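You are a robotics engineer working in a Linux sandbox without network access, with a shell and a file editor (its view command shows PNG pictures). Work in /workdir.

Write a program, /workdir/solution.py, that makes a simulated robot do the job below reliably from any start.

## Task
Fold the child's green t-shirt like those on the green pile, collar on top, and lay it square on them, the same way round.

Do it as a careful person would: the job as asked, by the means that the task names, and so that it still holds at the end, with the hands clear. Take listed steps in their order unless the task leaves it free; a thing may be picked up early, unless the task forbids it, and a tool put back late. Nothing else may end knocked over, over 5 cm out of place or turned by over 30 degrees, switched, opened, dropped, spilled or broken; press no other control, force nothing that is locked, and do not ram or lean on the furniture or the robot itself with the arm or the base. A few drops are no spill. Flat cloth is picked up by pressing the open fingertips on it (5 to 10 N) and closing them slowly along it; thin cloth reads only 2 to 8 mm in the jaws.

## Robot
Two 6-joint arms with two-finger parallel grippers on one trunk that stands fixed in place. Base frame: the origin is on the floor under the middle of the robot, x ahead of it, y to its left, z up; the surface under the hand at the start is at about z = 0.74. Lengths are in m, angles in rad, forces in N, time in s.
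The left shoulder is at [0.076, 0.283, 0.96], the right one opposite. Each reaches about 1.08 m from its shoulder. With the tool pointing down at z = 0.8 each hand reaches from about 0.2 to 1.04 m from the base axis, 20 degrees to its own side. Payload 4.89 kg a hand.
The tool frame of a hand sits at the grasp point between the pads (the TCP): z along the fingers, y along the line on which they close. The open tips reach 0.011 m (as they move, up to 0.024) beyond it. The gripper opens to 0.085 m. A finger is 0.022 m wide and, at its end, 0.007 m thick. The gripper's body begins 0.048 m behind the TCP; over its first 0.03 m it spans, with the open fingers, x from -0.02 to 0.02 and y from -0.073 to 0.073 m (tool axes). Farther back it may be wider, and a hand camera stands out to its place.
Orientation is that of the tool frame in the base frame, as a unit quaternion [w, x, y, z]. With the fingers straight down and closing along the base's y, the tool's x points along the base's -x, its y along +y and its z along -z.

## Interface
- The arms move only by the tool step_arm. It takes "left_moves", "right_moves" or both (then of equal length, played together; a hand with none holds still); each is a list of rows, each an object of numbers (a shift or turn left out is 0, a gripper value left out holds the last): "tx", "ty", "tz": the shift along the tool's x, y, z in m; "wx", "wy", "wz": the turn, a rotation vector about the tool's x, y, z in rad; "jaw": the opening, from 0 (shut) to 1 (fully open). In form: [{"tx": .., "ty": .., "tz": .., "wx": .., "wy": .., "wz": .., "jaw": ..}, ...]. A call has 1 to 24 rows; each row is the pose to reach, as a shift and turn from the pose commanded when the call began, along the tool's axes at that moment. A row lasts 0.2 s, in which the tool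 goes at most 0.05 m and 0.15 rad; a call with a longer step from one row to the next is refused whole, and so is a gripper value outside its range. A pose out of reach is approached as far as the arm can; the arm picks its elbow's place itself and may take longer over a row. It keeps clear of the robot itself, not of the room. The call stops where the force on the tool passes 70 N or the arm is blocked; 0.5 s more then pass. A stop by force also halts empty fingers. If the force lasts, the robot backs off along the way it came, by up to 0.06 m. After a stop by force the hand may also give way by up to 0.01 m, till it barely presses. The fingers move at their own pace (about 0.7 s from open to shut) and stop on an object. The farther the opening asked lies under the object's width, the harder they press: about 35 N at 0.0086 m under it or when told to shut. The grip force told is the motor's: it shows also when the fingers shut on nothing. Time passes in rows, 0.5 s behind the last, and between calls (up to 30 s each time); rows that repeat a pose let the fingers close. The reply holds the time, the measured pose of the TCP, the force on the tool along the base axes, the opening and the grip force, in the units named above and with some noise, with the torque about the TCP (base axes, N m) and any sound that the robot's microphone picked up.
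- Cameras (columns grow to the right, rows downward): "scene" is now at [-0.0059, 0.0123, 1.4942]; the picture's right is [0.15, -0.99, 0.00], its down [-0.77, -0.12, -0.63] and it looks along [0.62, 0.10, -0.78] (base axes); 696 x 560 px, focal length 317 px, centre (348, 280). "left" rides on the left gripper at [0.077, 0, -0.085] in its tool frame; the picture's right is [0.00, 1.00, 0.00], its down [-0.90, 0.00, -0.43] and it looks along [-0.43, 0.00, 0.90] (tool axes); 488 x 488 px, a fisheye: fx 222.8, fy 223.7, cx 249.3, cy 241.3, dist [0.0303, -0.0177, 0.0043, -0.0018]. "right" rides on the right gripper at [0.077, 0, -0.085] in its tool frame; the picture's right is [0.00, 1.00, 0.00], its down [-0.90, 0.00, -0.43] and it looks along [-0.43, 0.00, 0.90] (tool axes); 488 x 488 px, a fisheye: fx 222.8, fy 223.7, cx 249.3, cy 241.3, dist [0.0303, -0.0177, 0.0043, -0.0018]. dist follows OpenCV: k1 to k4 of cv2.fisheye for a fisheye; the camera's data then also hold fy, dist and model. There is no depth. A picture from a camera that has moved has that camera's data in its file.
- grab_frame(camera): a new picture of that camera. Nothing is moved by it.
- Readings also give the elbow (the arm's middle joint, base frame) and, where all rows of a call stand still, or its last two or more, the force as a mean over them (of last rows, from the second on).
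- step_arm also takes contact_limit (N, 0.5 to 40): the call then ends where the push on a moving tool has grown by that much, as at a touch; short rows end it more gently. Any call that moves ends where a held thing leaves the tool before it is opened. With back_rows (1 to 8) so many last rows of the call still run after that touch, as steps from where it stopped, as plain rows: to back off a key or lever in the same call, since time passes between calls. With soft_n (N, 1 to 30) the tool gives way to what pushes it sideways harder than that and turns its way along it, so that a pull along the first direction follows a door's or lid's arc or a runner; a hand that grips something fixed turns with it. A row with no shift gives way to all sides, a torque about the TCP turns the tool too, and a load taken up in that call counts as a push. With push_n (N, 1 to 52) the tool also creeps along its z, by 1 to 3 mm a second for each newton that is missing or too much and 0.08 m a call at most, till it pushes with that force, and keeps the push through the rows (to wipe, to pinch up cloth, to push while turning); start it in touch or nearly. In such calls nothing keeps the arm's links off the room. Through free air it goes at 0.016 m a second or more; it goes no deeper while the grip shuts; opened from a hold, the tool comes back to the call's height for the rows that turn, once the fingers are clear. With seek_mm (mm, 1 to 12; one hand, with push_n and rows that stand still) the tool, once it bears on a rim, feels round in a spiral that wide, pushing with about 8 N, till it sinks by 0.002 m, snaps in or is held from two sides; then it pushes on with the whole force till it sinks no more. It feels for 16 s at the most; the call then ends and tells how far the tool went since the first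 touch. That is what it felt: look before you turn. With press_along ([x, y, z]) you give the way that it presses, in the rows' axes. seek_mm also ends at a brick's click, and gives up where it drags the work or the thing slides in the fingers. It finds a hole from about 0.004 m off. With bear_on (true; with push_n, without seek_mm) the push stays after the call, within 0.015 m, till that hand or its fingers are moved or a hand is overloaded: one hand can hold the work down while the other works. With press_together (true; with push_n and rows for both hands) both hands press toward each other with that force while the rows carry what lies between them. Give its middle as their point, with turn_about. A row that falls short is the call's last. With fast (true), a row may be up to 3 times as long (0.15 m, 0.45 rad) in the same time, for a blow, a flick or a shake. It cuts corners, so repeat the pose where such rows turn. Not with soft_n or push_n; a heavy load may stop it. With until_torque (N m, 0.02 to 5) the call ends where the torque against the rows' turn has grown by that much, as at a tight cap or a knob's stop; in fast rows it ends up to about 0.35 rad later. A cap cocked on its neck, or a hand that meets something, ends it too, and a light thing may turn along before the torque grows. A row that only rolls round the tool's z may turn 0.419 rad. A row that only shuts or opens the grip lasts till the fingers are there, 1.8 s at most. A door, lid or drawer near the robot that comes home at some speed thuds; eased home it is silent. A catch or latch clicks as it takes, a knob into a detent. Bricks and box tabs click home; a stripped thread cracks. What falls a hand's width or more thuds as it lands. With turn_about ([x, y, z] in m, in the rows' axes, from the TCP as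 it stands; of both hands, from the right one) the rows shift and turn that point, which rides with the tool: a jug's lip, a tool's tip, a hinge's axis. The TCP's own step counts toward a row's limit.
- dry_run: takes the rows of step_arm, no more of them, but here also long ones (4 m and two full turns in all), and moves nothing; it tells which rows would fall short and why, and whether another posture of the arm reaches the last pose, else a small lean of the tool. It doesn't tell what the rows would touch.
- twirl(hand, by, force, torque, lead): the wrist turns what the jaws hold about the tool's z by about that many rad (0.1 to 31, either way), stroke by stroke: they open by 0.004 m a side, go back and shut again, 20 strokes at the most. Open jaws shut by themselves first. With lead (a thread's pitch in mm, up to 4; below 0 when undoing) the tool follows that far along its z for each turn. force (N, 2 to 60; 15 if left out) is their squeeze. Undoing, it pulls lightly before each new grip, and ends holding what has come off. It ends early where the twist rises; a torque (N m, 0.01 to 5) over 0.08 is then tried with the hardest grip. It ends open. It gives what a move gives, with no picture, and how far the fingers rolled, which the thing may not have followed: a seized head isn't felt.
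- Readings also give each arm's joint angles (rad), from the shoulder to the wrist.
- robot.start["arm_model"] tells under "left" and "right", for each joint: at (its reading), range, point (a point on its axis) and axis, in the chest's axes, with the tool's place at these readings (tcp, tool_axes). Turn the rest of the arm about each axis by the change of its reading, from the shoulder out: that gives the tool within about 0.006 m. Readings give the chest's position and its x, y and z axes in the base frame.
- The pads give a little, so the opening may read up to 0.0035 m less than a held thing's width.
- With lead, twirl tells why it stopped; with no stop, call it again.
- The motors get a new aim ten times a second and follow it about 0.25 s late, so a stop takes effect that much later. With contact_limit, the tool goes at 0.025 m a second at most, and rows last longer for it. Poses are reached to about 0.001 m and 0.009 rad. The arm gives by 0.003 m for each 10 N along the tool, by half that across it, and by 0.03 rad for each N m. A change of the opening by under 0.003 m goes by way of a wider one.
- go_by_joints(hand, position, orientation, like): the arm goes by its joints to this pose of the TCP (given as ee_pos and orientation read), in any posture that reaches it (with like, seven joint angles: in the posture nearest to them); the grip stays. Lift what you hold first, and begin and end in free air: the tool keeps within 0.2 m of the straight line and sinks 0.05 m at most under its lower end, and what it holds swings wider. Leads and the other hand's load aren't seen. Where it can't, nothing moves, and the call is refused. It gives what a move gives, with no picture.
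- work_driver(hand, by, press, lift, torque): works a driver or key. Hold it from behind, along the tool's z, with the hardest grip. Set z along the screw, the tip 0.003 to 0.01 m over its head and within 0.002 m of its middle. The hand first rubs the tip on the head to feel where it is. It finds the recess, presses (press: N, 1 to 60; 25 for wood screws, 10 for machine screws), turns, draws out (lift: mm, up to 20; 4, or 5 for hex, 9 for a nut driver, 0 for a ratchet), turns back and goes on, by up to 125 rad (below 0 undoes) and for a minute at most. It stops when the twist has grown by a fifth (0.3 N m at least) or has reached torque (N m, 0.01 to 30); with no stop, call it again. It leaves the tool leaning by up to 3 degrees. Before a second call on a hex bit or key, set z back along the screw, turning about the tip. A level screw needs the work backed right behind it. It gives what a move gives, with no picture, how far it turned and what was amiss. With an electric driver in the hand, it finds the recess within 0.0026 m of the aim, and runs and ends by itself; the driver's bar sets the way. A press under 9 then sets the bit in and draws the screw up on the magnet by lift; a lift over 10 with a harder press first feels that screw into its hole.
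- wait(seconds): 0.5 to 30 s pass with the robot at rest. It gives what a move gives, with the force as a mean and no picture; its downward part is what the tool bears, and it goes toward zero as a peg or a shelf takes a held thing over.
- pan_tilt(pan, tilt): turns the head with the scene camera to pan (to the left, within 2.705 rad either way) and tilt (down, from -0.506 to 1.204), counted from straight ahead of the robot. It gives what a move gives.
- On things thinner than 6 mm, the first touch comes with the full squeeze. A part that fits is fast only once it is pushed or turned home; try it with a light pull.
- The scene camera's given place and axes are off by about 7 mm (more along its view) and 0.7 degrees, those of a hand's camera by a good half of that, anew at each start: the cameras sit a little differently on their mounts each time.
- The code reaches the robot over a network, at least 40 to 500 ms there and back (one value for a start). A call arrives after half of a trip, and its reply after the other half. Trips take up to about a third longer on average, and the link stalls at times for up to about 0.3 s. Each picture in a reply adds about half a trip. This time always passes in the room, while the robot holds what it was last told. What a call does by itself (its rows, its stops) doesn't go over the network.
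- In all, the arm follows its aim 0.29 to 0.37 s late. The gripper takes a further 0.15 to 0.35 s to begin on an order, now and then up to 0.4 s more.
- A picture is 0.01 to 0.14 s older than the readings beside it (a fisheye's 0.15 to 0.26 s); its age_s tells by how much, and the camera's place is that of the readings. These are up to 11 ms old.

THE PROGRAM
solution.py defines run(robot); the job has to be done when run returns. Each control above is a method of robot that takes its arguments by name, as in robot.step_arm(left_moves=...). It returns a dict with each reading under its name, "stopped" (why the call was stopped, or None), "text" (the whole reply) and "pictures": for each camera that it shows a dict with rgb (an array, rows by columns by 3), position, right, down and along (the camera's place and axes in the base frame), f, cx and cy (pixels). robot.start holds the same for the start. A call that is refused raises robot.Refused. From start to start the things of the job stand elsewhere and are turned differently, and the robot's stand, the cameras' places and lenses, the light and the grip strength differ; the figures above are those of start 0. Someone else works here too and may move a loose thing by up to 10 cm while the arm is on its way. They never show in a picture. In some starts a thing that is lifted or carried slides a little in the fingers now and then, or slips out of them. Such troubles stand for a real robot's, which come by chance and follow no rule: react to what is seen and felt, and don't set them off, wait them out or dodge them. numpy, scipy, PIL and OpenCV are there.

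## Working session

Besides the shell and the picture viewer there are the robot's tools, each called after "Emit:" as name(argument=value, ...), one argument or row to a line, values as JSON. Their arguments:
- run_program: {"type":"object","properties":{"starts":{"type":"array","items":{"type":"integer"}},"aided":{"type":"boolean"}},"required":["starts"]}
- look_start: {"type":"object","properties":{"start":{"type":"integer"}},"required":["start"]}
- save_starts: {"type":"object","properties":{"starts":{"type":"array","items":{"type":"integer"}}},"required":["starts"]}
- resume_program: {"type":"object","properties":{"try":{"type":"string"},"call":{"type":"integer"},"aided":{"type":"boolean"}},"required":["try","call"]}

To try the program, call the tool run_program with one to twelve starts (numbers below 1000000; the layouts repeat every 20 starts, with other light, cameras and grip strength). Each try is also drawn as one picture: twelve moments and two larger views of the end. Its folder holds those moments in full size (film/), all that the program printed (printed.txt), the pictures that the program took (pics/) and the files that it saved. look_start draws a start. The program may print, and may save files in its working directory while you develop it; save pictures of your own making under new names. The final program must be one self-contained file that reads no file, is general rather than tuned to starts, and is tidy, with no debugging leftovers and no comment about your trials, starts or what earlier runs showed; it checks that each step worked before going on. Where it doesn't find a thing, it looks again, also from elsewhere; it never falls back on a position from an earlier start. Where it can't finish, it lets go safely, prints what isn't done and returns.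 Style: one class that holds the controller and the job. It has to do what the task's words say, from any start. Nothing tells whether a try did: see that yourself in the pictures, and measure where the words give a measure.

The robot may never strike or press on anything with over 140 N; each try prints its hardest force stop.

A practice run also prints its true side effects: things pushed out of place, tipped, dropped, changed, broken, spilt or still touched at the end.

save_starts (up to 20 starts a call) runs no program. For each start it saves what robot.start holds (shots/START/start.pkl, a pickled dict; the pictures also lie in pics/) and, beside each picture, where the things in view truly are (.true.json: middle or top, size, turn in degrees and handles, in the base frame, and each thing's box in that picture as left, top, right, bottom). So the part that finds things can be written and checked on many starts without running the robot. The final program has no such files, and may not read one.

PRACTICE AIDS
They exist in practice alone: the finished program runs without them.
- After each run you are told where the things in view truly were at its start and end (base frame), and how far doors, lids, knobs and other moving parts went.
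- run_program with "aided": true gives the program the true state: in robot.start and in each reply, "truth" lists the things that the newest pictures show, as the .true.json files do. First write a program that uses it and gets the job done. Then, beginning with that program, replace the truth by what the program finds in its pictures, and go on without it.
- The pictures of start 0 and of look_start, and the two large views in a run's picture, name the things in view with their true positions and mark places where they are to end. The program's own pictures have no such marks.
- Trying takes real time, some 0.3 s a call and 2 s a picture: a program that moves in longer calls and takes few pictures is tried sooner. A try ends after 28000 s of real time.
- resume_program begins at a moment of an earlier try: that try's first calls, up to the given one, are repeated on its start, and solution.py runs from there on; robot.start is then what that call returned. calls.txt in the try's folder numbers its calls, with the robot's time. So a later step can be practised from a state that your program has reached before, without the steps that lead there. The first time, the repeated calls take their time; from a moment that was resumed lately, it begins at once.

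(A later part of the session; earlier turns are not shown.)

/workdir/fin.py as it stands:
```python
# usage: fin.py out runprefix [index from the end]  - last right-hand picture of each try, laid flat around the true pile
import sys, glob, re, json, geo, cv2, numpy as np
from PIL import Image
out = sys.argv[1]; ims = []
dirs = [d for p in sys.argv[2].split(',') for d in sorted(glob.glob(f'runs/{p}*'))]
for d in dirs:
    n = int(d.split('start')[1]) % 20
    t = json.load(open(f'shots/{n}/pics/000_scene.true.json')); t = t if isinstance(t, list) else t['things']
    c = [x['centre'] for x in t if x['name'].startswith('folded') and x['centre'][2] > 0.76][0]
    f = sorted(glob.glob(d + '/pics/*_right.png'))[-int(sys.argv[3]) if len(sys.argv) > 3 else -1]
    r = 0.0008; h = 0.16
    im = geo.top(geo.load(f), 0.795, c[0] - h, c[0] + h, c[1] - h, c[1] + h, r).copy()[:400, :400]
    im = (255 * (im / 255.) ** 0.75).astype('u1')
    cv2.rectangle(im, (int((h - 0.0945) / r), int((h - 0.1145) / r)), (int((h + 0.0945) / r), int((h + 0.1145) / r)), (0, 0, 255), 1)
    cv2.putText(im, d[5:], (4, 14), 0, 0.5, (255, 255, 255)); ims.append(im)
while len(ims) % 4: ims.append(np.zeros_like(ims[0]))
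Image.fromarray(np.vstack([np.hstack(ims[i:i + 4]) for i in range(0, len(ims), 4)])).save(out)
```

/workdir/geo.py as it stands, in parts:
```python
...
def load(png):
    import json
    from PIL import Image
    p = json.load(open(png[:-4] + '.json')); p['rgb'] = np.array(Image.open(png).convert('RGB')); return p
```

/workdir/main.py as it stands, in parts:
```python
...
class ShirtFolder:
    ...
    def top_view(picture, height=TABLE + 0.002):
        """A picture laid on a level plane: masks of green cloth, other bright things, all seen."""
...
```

View /workdir/pics/f025.png

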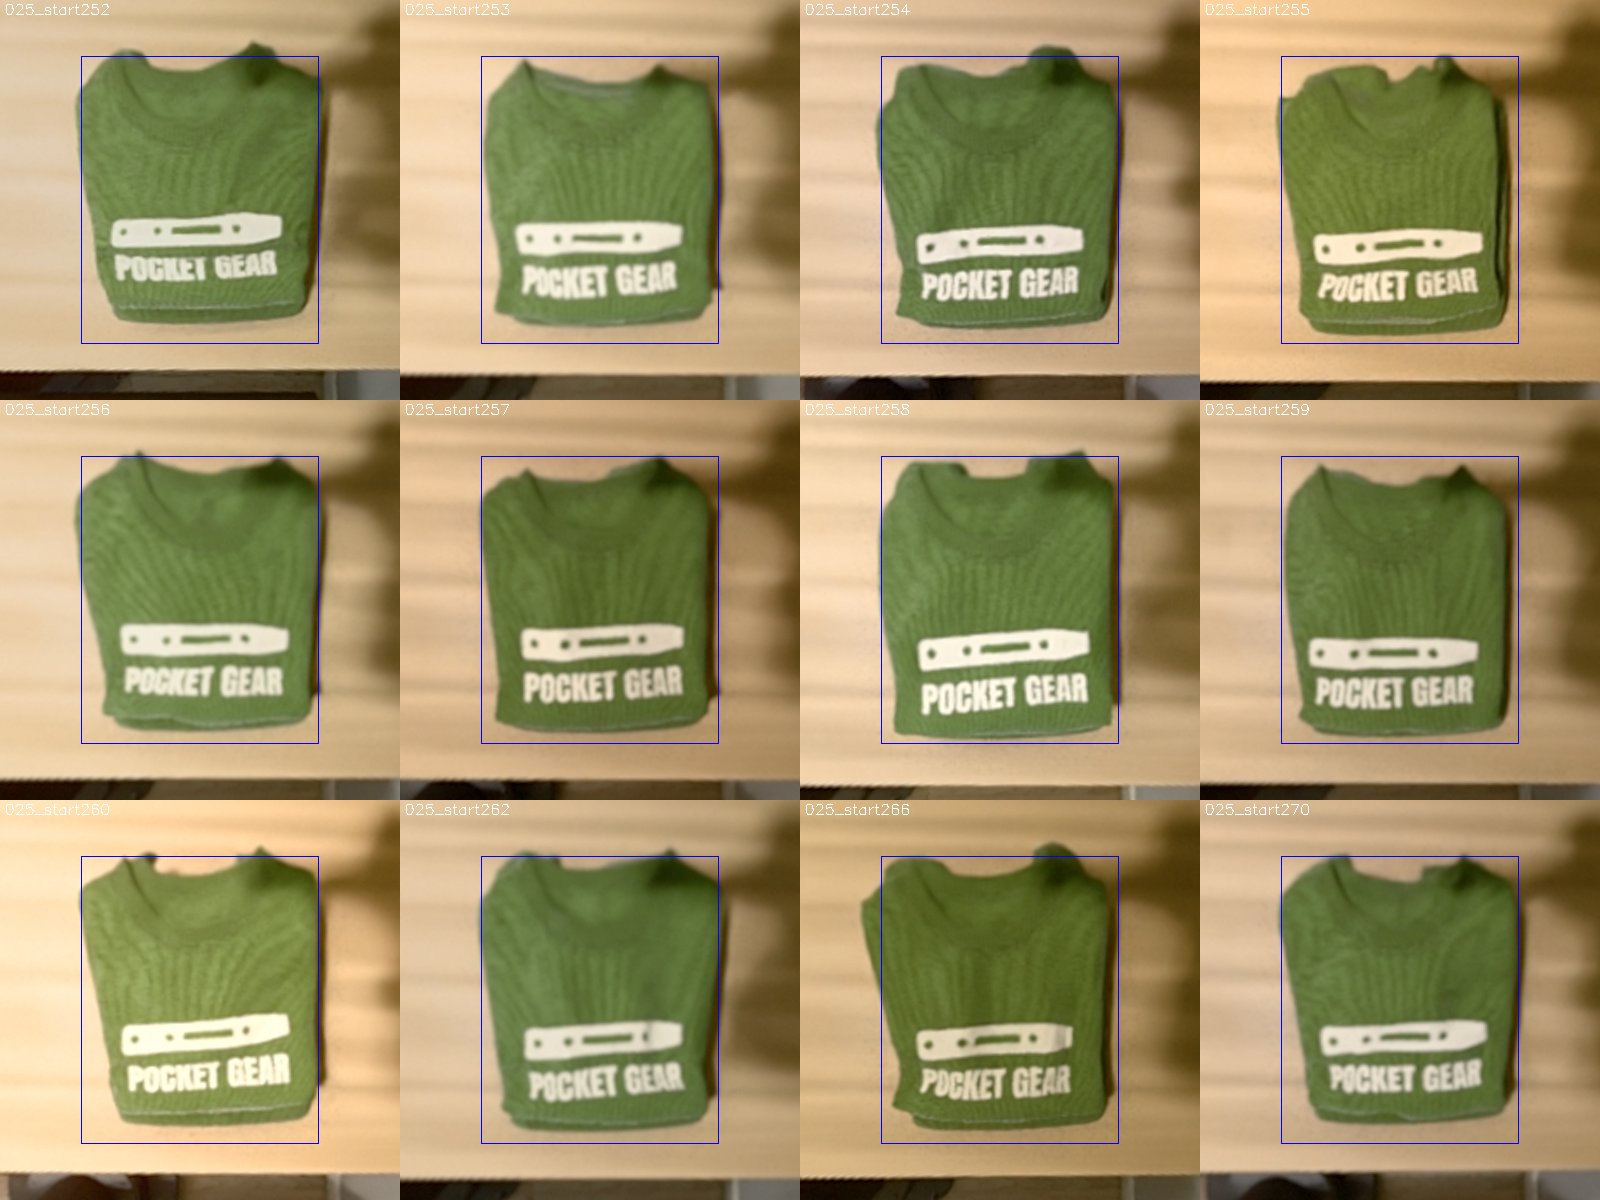

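View /workdir/pics/e025.png

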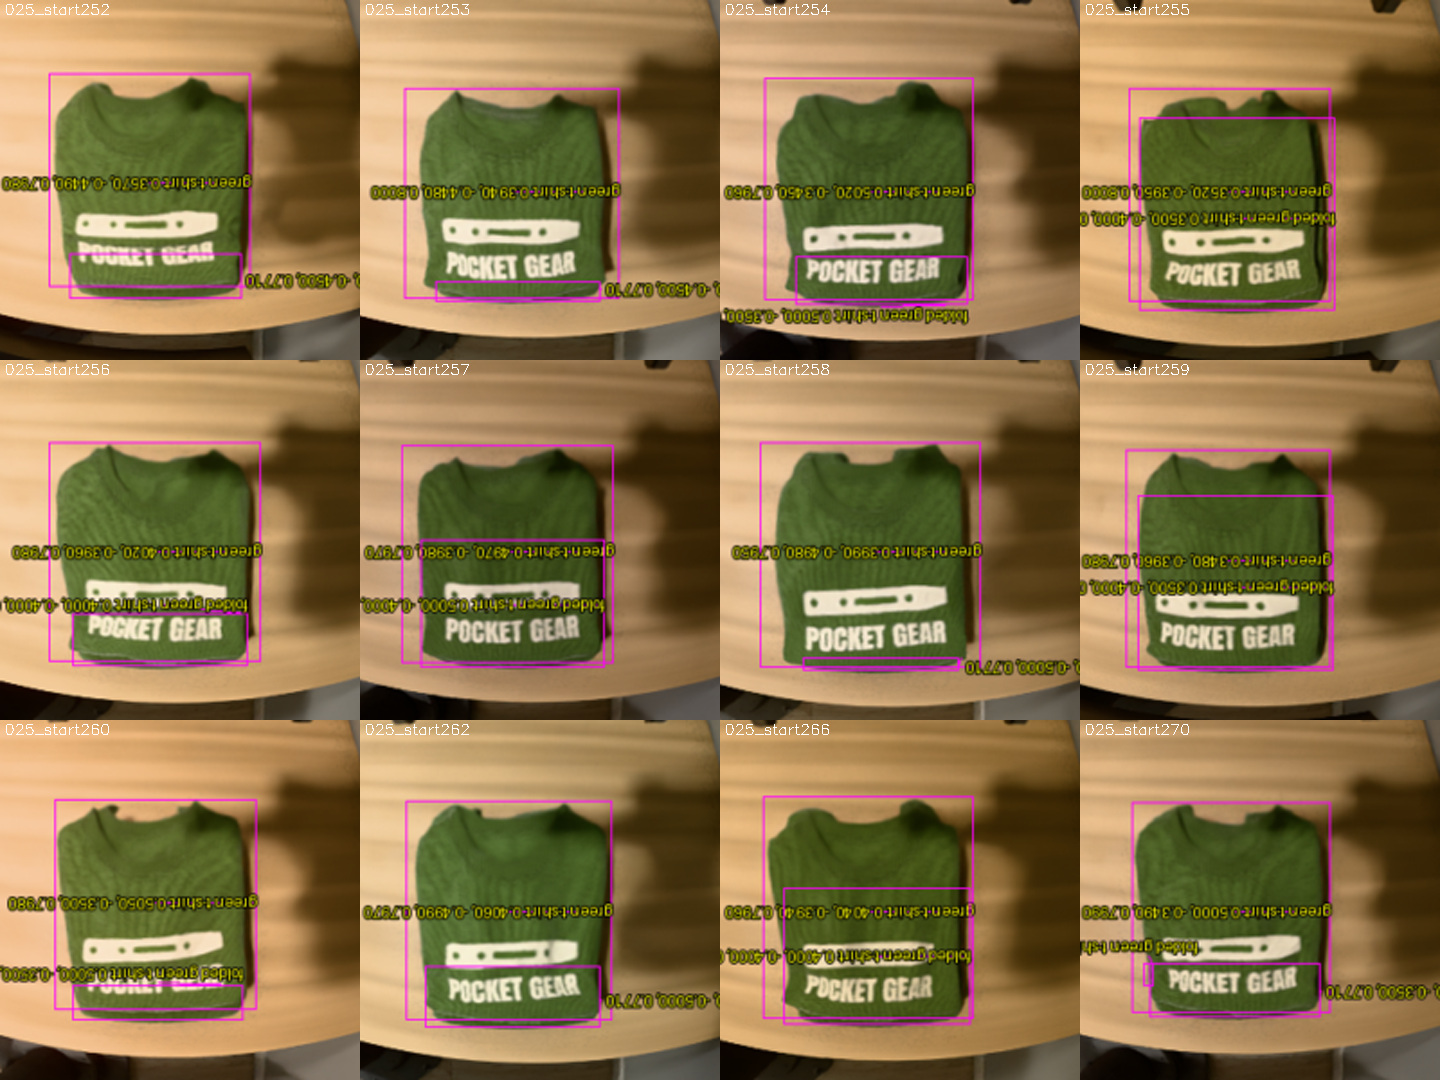

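Emit:
run_program(
  starts=[281,283,284,285,287,288,289,291,294,298,302,317],
)

```text
start 281: the program ran to its end; ended at 117 s after 71 calls; force stops 0; side effects: none; picture: runs/026_start281/film.png
truly, at the start (base frame, m): green t-shirt middle [0.51, -0.017, 0.742], its own corners (two of the hem, then the upper outer ends) [[0.303, 0.18, 0.742], [0.258, -0.15, 0.742], [0.589, -0.282, 0.743], [0.658, 0.218, 0.743]], the middle of its top edge [0.711, -0.044, 0.742], 100% lying open; folded green t-shirt middle [0.4, -0.45, 0.771], turned -89.0 degrees; folded green t-shirt middle [0.41, -0.446, 0.75], turned -91.0 degrees
truly, at the end (base frame, m): green t-shirt middle [0.406, -0.439, 0.797], its own corners (two of the hem, then the upper outer ends) [[0.528, -0.402, 0.778], [0.519, -0.468, 0.794], [0.431, -0.42, 0.8], [0.449, -0.448, 0.79]], the middle of its top edge [0.502, -0.433, 0.804], 25% lying open; folded green t-shirt middle [0.4, -0.45, 0.771], turned -89.0 degrees; folded green t-shirt middle [0.41, -0.446, 0.75], turned -91.0 degrees

start 283: the program ran to its end; ended at 117 s after 71 calls; force stops 0; side effects: none; picture: runs/026_start283/film.png
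truly, at the start (base frame, m): green t-shirt middle [0.547, 0.035, 0.742], its own corners (two of the hem, then the upper outer ends) [[0.325, 0.213, 0.742], [0.307, -0.119, 0.742], [0.648, -0.223, 0.743], [0.675, 0.28, 0.743]], the middle of its top edge [0.75, 0.024, 0.742], 100% lying open; folded green t-shirt middle [0.4, -0.4, 0.771], turned -89.0 degrees; folded green t-shirt middle [0.41, -0.396, 0.75], turned -91.0 degrees; short divider middle [0.52, 0.598, 0.761], turned 0.0 degrees; divider holder middle [0.52, 0.62, 0.747], turned 0.0 degrees; long divider middle [0.52, 0.645, 0.761], turned 0.0 degrees
truly, at the end (base frame, m): green t-shirt middle [0.402, -0.403, 0.798], its own corners (two of the hem, then the upper outer ends) [[0.507, -0.369, 0.785], [0.518, -0.439, 0.787], [0.418, -0.376, 0.796], [0.417, -0.473, 0.798]], the middle of its top edge [0.497, -0.4, 0.808], 24% lying open; folded green t-shirt middle [0.4, -0.4, 0.771], turned -89.0 degrees; folded green t-shirt middle [0.41, -0.396, 0.75], turned -91.0 degrees

start 284: the program ran to its end; ended at 57 s after 60 calls; force stops 0; side effects: none; picture: runs/026_start284/film.png
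truly, at the start (base frame, m): green t-shirt middle [0.613, -0.027, 0.742], its own corners (two of the hem, then the upper outer ends) [[0.374, 0.129, 0.742], [0.39, -0.204, 0.742], [0.739, -0.273, 0.743], [0.716, 0.231, 0.743]], the middle of its top edge [0.816, -0.017, 0.742], 100% lying open; folded green t-shirt middle [0.45, -0.45, 0.771], turned -89.0 degrees; folded green t-shirt middle [0.46, -0.446, 0.75], turned -91.0 degrees; short divider middle [0.57, 0.548, 0.761], turned 0.0 degrees; divider holder middle [0.57, 0.57, 0.747], turned 0.0 degrees; long divider middle [0.57, 0.595, 0.761], turned 0.0 degrees
truly, at the end (base frame, m): green t-shirt middle [0.613, -0.027, 0.742], its own corners (two of the hem, then the upper outer ends) [[0.374, 0.129, 0.742], [0.39, -0.204, 0.742], [0.739, -0.273, 0.743], [0.716, 0.231, 0.743]], the middle of its top edge [0.816, -0.017, 0.742], 100% lying open; folded green t-shirt middle [0.45, -0.45, 0.771], turned -89.0 degrees; folded green t-shirt middle [0.46, -0.446, 0.75], turned -91.0 degrees
Not done: laying the shirt folded and square on the pile (the flat shirt and the pile could not be made out).

start 285: the program ran to its end; ended at 111 s after 72 calls; force stops 0; side effects: none; picture: runs/026_start285/film.png
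truly, at the start (base frame, m): green t-shirt middle [0.587, 0.008, 0.742], its own corners (two of the hem, then the upper outer ends) [[0.347, 0.163, 0.742], [0.364, -0.17, 0.742], [0.714, -0.238, 0.743], [0.689, 0.266, 0.743]], the middle of its top edge [0.79, 0.019, 0.742], 100% lying open; folded green t-shirt middle [0.5, -0.45, 0.771], turned -89.0 degrees; folded green t-shirt middle [0.51, -0.446, 0.75], turned -91.0 degrees; short divider middle [0.62, 0.548, 0.761], turned 0.0 degrees; divider holder middle [0.62, 0.57, 0.747], turned 0.0 degrees; long divider middle [0.62, 0.595, 0.761], turned 0.0 degrees
truly, at the end (base frame, m): green t-shirt middle [0.503, -0.451, 0.797], its own corners (two of the hem, then the upper outer ends) [[0.603, -0.425, 0.783], [0.633, -0.495, 0.784], [0.516, -0.424, 0.796], [0.527, -0.522, 0.797]], the middle of its top edge [0.597, -0.442, 0.808], 24% lying open; folded green t-shirt middle [0.5, -0.45, 0.771], turned -89.0 degrees; folded green t-shirt middle [0.51, -0.446, 0.75], turned -91.0 degrees

start 287: the program ran to its end; ended at 127 s after 73 calls; force stops 0; side effects: none; picture: runs/026_start287/film.png
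truly, at the start (base frame, m): green t-shirt middle [0.609, 0.145, 0.742], its own corners (two of the hem, then the upper outer ends) [[0.398, 0.336, 0.742], [0.36, 0.005, 0.742], [0.695, -0.119, 0.743], [0.751, 0.382, 0.743]], the middle of its top edge [0.811, 0.122, 0.742], 100% lying open; folded green t-shirt middle [0.45, -0.3, 0.771], turned -89.0 degrees; folded green t-shirt middle [0.46, -0.295, 0.75], turned -91.0 degrees
truly, at the end (base frame, m): green t-shirt middle [0.449, -0.304, 0.797], its own corners (two of the hem, then the upper outer ends) [[0.544, -0.291, 0.796], [0.567, -0.357, 0.789], [0.495, -0.299, 0.8], [0.491, -0.309, 0.787]], the middle of its top edge [0.544, -0.295, 0.802], 24% lying open; folded green t-shirt middle [0.45, -0.3, 0.771], turned -89.0 degrees; folded green t-shirt middle [0.46, -0.295, 0.75], turned -91.0 degrees

start 288: the program ran to its end; ended at 125 s after 71 calls; force stops 0; side effects: none; picture: runs/026_start288/film.png
truly, at the start (base frame, m): green t-shirt middle [0.53, 0.006, 0.742], its own corners (two of the hem, then the upper outer ends) [[0.303, 0.178, 0.742], [0.295, -0.155, 0.742], [0.639, -0.249, 0.743], [0.651, 0.255, 0.743]], the middle of its top edge [0.733, 0.001, 0.742], 100% lying open; folded green t-shirt middle [0.45, -0.4, 0.771], turned -89.0 degrees; folded green t-shirt middle [0.46, -0.396, 0.75], turned -91.0 degrees
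truly, at the end (base frame, m): green t-shirt middle [0.449, -0.398, 0.797], its own corners (two of the hem, then the upper outer ends) [[0.55, -0.37, 0.783], [0.571, -0.43, 0.787], [0.467, -0.366, 0.801], [0.494, -0.44, 0.792]], the middle of its top edge [0.547, -0.393, 0.804], 24% lying open; folded green t-shirt middle [0.45, -0.4, 0.771], turned -89.0 degrees; folded green t-shirt middle [0.46, -0.396, 0.75], turned -91.0 degrees

start 289: the program ran to its end; ended at 107 s after 71 calls; force stops 0; side effects: none; picture: runs/026_start289/film.png
truly, at the start (base frame, m): green t-shirt middle [0.535, -0.001, 0.742], its own corners (two of the hem, then the upper outer ends) [[0.33, 0.197, 0.742], [0.282, -0.132, 0.742], [0.612, -0.267, 0.743], [0.685, 0.232, 0.743]], the middle of its top edge [0.736, -0.03, 0.742], 100% lying open; folded green t-shirt middle [0.4, -0.45, 0.771], turned -89.0 degrees; folded green t-shirt middle [0.41, -0.446, 0.75], turned -91.0 degrees
truly, at the end (base frame, m): green t-shirt middle [0.403, -0.446, 0.8], its own corners (two of the hem, then the upper outer ends) [[0.519, -0.4, 0.776], [0.497, -0.49, 0.795], [0.426, -0.417, 0.801], [0.454, -0.465, 0.79]], the middle of its top edge [0.498, -0.454, 0.794], 24% lying open; folded green t-shirt middle [0.4, -0.45, 0.771], turned -89.0 degrees; folded green t-shirt middle [0.41, -0.446, 0.75], turned -91.0 degrees

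start 291: the program ran to its end; ended at 108 s after 71 calls; force stops 0; side effects: none; picture: runs/026_start291/film.png
truly, at the start (base frame, m): green t-shirt middle [0.473, 0.063, 0.742], its own corners (two of the hem, then the upper outer ends) [[0.279, 0.272, 0.742], [0.213, -0.054, 0.742], [0.535, -0.207, 0.743], [0.636, 0.287, 0.743]], the middle of its top edge [0.672, 0.022, 0.742], 100% lying open; folded green t-shirt middle [0.35, -0.4, 0.771], turned -89.0 degrees; folded green t-shirt middle [0.36, -0.396, 0.75], turned -91.0 degrees
truly, at the end (base frame, m): green t-shirt middle [0.345, -0.394, 0.796], its own corners (two of the hem, then the upper outer ends) [[0.452, -0.295, 0.776], [0.447, -0.425, 0.8], [0.375, -0.355, 0.797], [0.392, -0.415, 0.787]], the middle of its top edge [0.444, -0.398, 0.797], 25% lying open; folded green t-shirt middle [0.35, -0.4, 0.771], turned -89.0 degrees; folded green t-shirt middle [0.36, -0.396, 0.75], turned -91.0 degrees

start 294: the program ran to its end; ended at 120 s after 72 calls; force stops 0; side effects: none; picture: runs/026_start294/film.png
truly, at the start (base frame, m): green t-shirt middle [0.599, 0.085, 0.742], its own corners (two of the hem, then the upper outer ends) [[0.362, 0.244, 0.742], [0.373, -0.088, 0.742], [0.722, -0.163, 0.743], [0.706, 0.341, 0.743]], the middle of its top edge [0.802, 0.092, 0.742], 100% lying open; folded green t-shirt middle [0.5, -0.35, 0.771], turned -89.0 degrees; folded green t-shirt middle [0.51, -0.346, 0.75], turned -91.0 degrees; short divider middle [0.62, 0.648, 0.761], turned 0.0 degrees; divider holder middle [0.62, 0.67, 0.747], turned 0.0 degrees; long divider middle [0.62, 0.695, 0.761], turned 0.0 degrees
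truly, at the end (base frame, m): green t-shirt middle [0.497, -0.351, 0.802], its own corners (two of the hem, then the upper outer ends) [[0.592, -0.338, 0.79], [0.584, -0.401, 0.787], [0.512, -0.336, 0.809], [0.532, -0.407, 0.803]], the middle of its top edge [0.588, -0.358, 0.809], 21% lying open; folded green t-shirt middle [0.5, -0.35, 0.771], turned -89.0 degrees; folded green t-shirt middle [0.51, -0.346, 0.75], turned -91.0 degrees

start 298: the program ran to its end; ended at 112 s after 72 calls; force stops 0; side effects: none; picture: runs/026_start298/film.png
truly, at the start (base frame, m): green t-shirt middle [0.5, -0.074, 0.742], its own corners (two of the hem, then the upper outer ends) [[0.271, 0.097, 0.742], [0.266, -0.236, 0.742], [0.61, -0.328, 0.743], [0.619, 0.176, 0.743]], the middle of its top edge [0.703, -0.077, 0.742], 100% lying open; folded green t-shirt middle [0.4, -0.5, 0.771], turned -89.0 degrees; folded green t-shirt middle [0.41, -0.495, 0.75], turned -91.0 degrees; short divider middle [0.52, 0.498, 0.761], turned 0.0 degrees; divider holder middle [0.52, 0.52, 0.747], turned 0.0 degrees; long divider middle [0.52, 0.545, 0.761], turned 0.0 degrees
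truly, at the end (base frame, m): green t-shirt middle [0.405, -0.499, 0.8], its own corners (two of the hem, then the upper outer ends) [[0.524, -0.483, 0.775], [0.509, -0.527, 0.791], [0.421, -0.491, 0.809], [0.421, -0.568, 0.79]], the middle of its top edge [0.497, -0.503, 0.814], 22% lying open; folded green t-shirt middle [0.4, -0.5, 0.771], turned -89.0 degrees; folded green t-shirt middle [0.41, -0.495, 0.75], turned -91.0 degrees

start 302: the program ran to its end; ended at 117 s after 72 calls; force stops 0; side effects: none; picture: runs/026_start302/film.png
truly, at the start (base frame, m): green t-shirt middle [0.554, -0.041, 0.742], its own corners (two of the hem, then the upper outer ends) [[0.317, 0.118, 0.742], [0.329, -0.215, 0.742], [0.678, -0.289, 0.743], [0.66, 0.215, 0.743]], the middle of its top edge [0.757, -0.034, 0.742], 100% lying open; folded green t-shirt middle [0.4, -0.5, 0.771], turned -89.0 degrees; folded green t-shirt middle [0.41, -0.496, 0.75], turned -91.0 degrees
truly, at the end (base frame, m): green t-shirt middle [0.404, -0.5, 0.8], its own corners (two of the hem, then the upper outer ends) [[0.5, -0.475, 0.783], [0.514, -0.524, 0.786], [0.422, -0.487, 0.807], [0.42, -0.575, 0.794]], the middle of its top edge [0.499, -0.5, 0.813], 21% lying open; folded green t-shirt middle [0.4, -0.5, 0.771], turned -89.0 degrees; folded green t-shirt middle [0.41, -0.496, 0.75], turned -91.0 degrees

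start 317: the program ran to its end; ended at 107 s after 75 calls; force stops 0; side effects: none; picture: runs/026_start317/film.png
truly, at the start (base frame, m): green t-shirt middle [0.641, 0.063, 0.742], its own corners (two of the hem, then the upper outer ends) [[0.446, 0.272, 0.742], [0.381, -0.055, 0.742], [0.704, -0.207, 0.743], [0.803, 0.288, 0.743]], the middle of its top edge [0.84, 0.023, 0.742], 100% lying open; folded green t-shirt middle [0.5, -0.399, 0.771], turned -89.0 degrees; folded green t-shirt middle [0.51, -0.395, 0.75], turned -91.0 degrees; short divider middle [0.62, 0.598, 0.761], turned 0.0 degrees; divider holder middle [0.62, 0.62, 0.747], turned 0.0 degrees; long divider middle [0.62, 0.645, 0.761], turned 0.0 degrees
truly, at the end (base frame, m): green t-shirt middle [0.503, -0.397, 0.798], its own corners (two of the hem, then the upper outer ends) [[0.611, -0.353, 0.799], [0.614, -0.411, 0.8], [0.53, -0.388, 0.803], [0.552, -0.408, 0.793]], the middle of its top edge [0.601, -0.398, 0.807], 25% lying open; folded green t-shirt middle [0.5, -0.399, 0.771], turned -89.0 degrees; folded green t-shirt middle [0.51, -0.395, 0.75], turned -91.0 degrees
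```

```bash
cd /workdir; python fin.py pics/f026.png 026; python met.py 026; ls runs/026_start284/pics | grep png | tr '\n' ' '; cat > d284.py <<'E'
import sys, glob, geo, numpy as np, main as M, cv2
from PIL import Image
F = M.ShirtFolder
d = sys.argv[1]
fs = sorted(glob.glob(d + '/pics/*.png'))
ims = []
for f in fs[3:10]:
    if 'scene' in f: continue
    p = geo.load(f); v = F.top_view(p, 0.742 if 'left' in f else 0.78)
    im = np.zeros(v['cloth'].shape + (3,), 'u1'); im[v['seen']] = 50; im[v['other']] = (200,200,200); im[v['cloth']] = (0,160,0)
    raw = cv2.resize(np.asarray(p['rgb']), (500, 500))
    ims.append(np.hstack([raw, im[::-1, ::-1][:, 150:750]]))
while len(ims) % 2: ims.append(np.zeros_like(ims[0]))
Image.fromarray(np.vstack([np.hstack(ims[i:i+2]) for i in range(0, len(ims), 2)])).resize((1650, 375 * len(ims) // 2)).save('pics/d284.png')
E
python d284.py runs/026_start284
```

```text
026_start281 size 0.232 x 0.196 ratio 1.06 1.05 area 1.08 off +0.013 +0.011 yaw +1
026_start283 size 0.222 x 0.184 ratio 1.04 1.02 area 1.03 off +0.008 -0.002 yaw -2
026_start284 size 0.206 x 0.174 ratio 0.94 0.95 area 0.90 off +0.000 -0.001 yaw +1
026_start285 size 0.234 x 0.178 ratio 1.08 0.99 area 1.02 off +0.015 +0.001 yaw +2
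026_start287 size 0.220 x 0.204 ratio 1.01 1.10 area 1.03 off +0.007 -0.009 yaw +1
026_start288 size 0.226 x 0.192 ratio 1.05 1.05 area 1.02 off +0.009 +0.005 yaw +0
026_start289 size 0.220 x 0.196 ratio 1.02 1.08 area 1.01 off +0.008 +0.003 yaw -5
026_start291 size 0.222 x 0.212 ratio 1.01 1.14 area 1.05 off +0.007 +0.007 yaw +0
026_start294 size 0.208 x 0.170 ratio 0.98 0.96 area 0.92 off +0.004 -0.002 yaw -2
026_start298 size 0.230 x 0.172 ratio 1.06 0.95 area 0.98 off +0.011 -0.001 yaw -2
026_start302 size 0.228 x 0.172 ratio 1.07 0.96 area 0.99 off +0.013 +0.000 yaw +1
026_start317 size 0.224 x 0.198 ratio 1.04 1.09 area 1.06 off +0.010 +0.004 yaw +1
000_left.png 000_right.png 000_scene.png 005_left.png 006_right.png 012_left.png 014_right.png 019_left.png 020_right.png 024_right.png 025_scene.png 026_left.png 027_right.png 031_left.png 032_right.png 037_right.png 038_scene.png 039_left.png 040_right.png 044_left.png 045_right.png 050_right.png 051_scene.png 052_left.png 053_right.png 057_left.png 058_right.png 063_right.png 064_scene.png 065_left.png 066_right.png 
```

View /workdir/pics/d284.png

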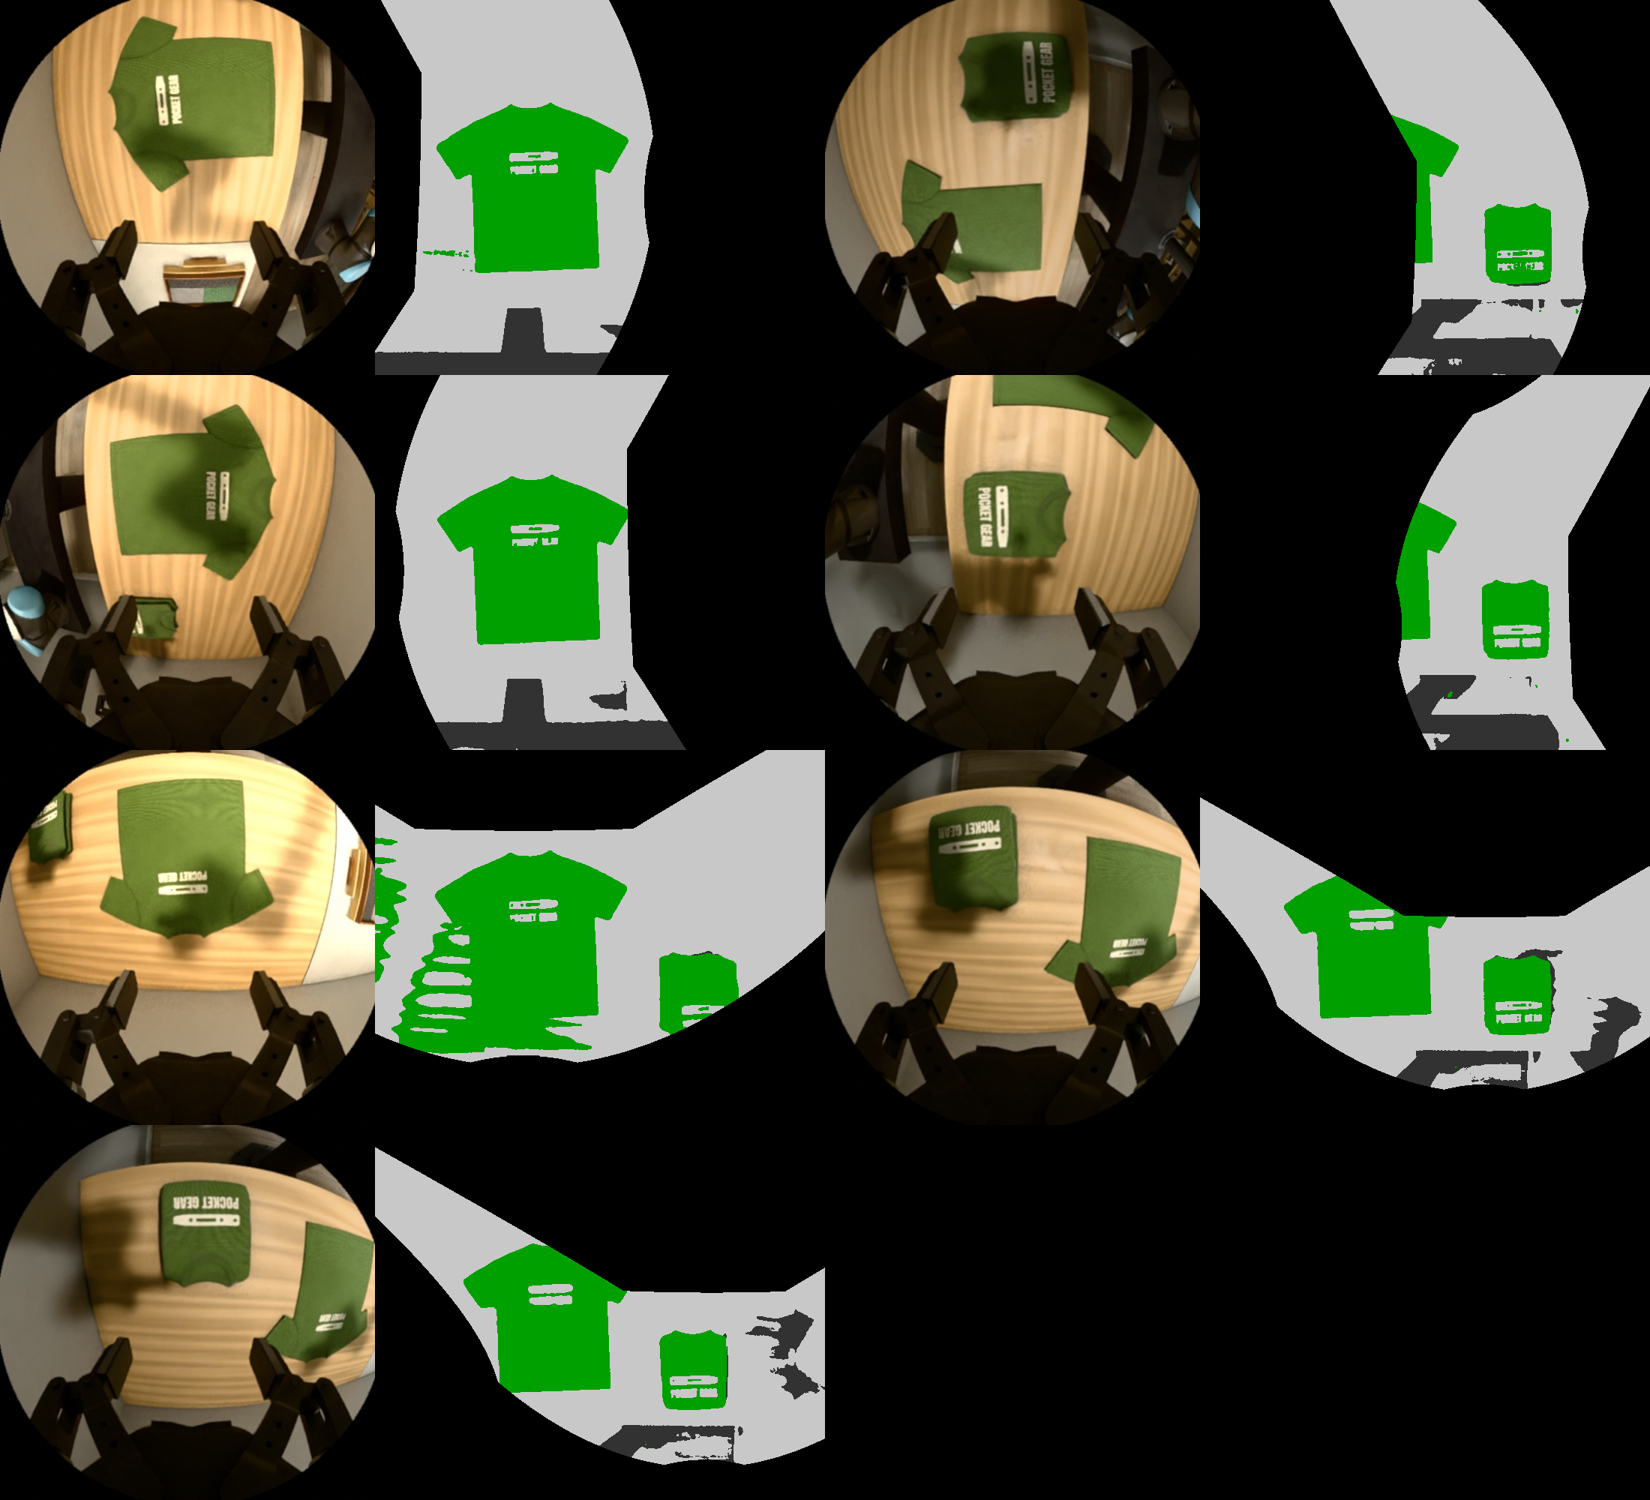

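View /workdir/pics/f026.png

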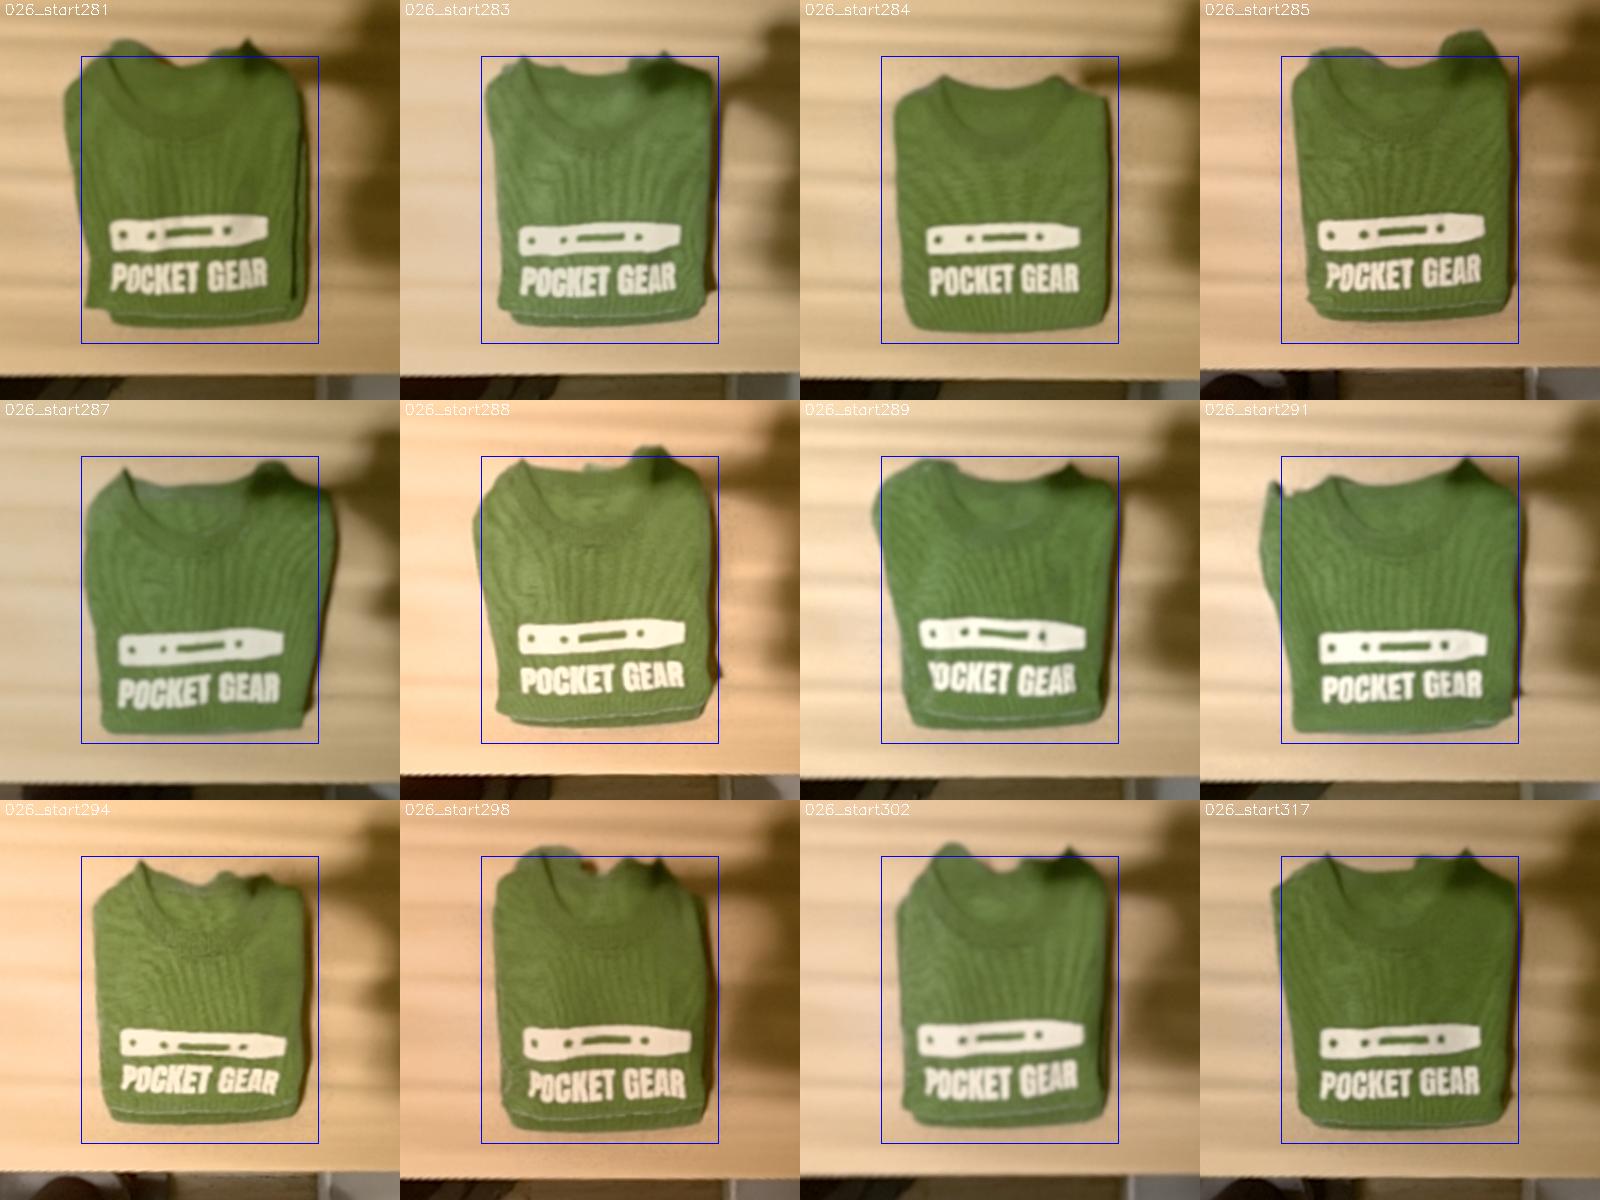

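```bash
cd /workdir; ls runs/026_start291/pics | grep png | tr '\n' ' '; ls runs/026_start291/film; python - <<'E'
import glob, numpy as np
from PIL import Image
fs = sorted(glob.glob('/workdir/runs/026_start291/pics/*.png'))[10:]
ims = [np.asarray(Image.open(f).convert('RGB').resize((400,400))) for f in fs]
while len(ims) % 4: ims.append(np.zeros_like(ims[0]))
Image.fromarray(np.vstack([np.hstack(ims[i:i+4]) for i in range(0,len(ims),4)])).save('/workdir/pics/d291.png')
E
cat var.py v.py hem.py
```

```text
000_left.png 000_right.png 000_scene.png 005_left.png 006_right.png 012_left.png 013_right.png 018_left.png 019_right.png 023_right.png 028_left.png 029_right.png 039_left.png 040_right.png 045_left.png 046_right.png 056_left.png 057_right.png 061_left.png 062_right.png 070_right.png 080_left.png 081_right.png 085_right.png 00_0s.png
01_6s.png
02_18s.png
03_27s.png
04_36s.png
05_50s.png
06_59s.png
07_73s.png
08_84s.png
09_91s.png
10_104s.png
11_108s.png


_CENTRES = [(0.639, 0.088), (0.51, -0.017), (0.554, -0.041), (0.547, 0.035), (0.613, -0.026), (0.587, 0.008), (0.508, 0.068), (0.609, 0.144), (0.53, 0.006), (0.535, -0.001),
            (0.642, 0.077), (0.473, 0.063), (0.458, 0.01), (0.515, -0.014), (0.599, 0.085), (0.531, 0.01), (0.511, 0.04), (0.641, 0.063), (0.5, -0.074), (0.509, 0.007)]
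_run2 = run
def run(robot):
    c = [t["centre"] for t in robot.start["truth"] if t["name"] == "green t-shirt"][0]
    n = int(np.argmin(np.linalg.norm(np.array(_CENTRES) - c[:2], axis=1)))
    v = _VARIANTS.get(n, {}); globals().update(v); print("VAR", n, v)
    _run2(robot)
_V = [dict(SPRING=0.004, TURN_IN=0.21, STACK_JAW=0.55), dict(SPRING=0.004, TURN_IN=0.25, STACK_JAW=0.65), dict(SPRING=0.0, TURN_IN=0.3, STACK_JAW=0.65)]
_VARIANTS = {0: _V[0], 4: _V[0], 6: _V[0], 12: _V[0], 10: _V[1], 2: _V[1], 13: _V[1], 19: _V[1], 17: _V[2], 5: _V[2], 11: _V[2], 18: _V[2]}
# usage: hem.py prefix - lateral places of the hem corners (aided logs): strip on the table, hanging, at the end
import sys, re, glob, numpy as np
for d in [d for p in sys.argv[1].split(',') for d in sorted(glob.glob(f'runs/{p}*'))]:
    L = open(d + '/log.txt').read()
    if '>> stack' not in L: continue
    k = L.index('>> stack'); pat = r'truth green t-shirt (\[.*?\]) (\[\[.*?\]\]) (\[.*?\]) (\S+)'
    rows = re.findall(pat, L[:k])[-1:] + re.findall(pat, L[k:]); out = []; last = None
    for g in rows:
        mid, co, ne, tz = [np.array(eval(x)) for x in g]
        if tz < 0.79:
            a = ne[:2] - co[:2, :2].mean(0); a = np.arctan2(*(ne[:2] - mid[:2])[::-1]); n = np.array([-np.sin(a), np.cos(a)])
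        else: n = np.array([-0.02, 1])
        v = (co[:2, :2] - mid[:2]) @ n
        t = '%s %+3.0f %+3.0f' % ('T' if tz < 0.79 else 'H' if tz > 0.9 else 'E', *(1000 * v))
        if t[0] == 'H' or t[0] != last: out.append(t)
        last = t[0]
    print(d[5:], ' | '.join(out), re.findall(r'VAR \d+ (.*)', L)[0].replace("'", "") if 'VAR' in L else '')
```

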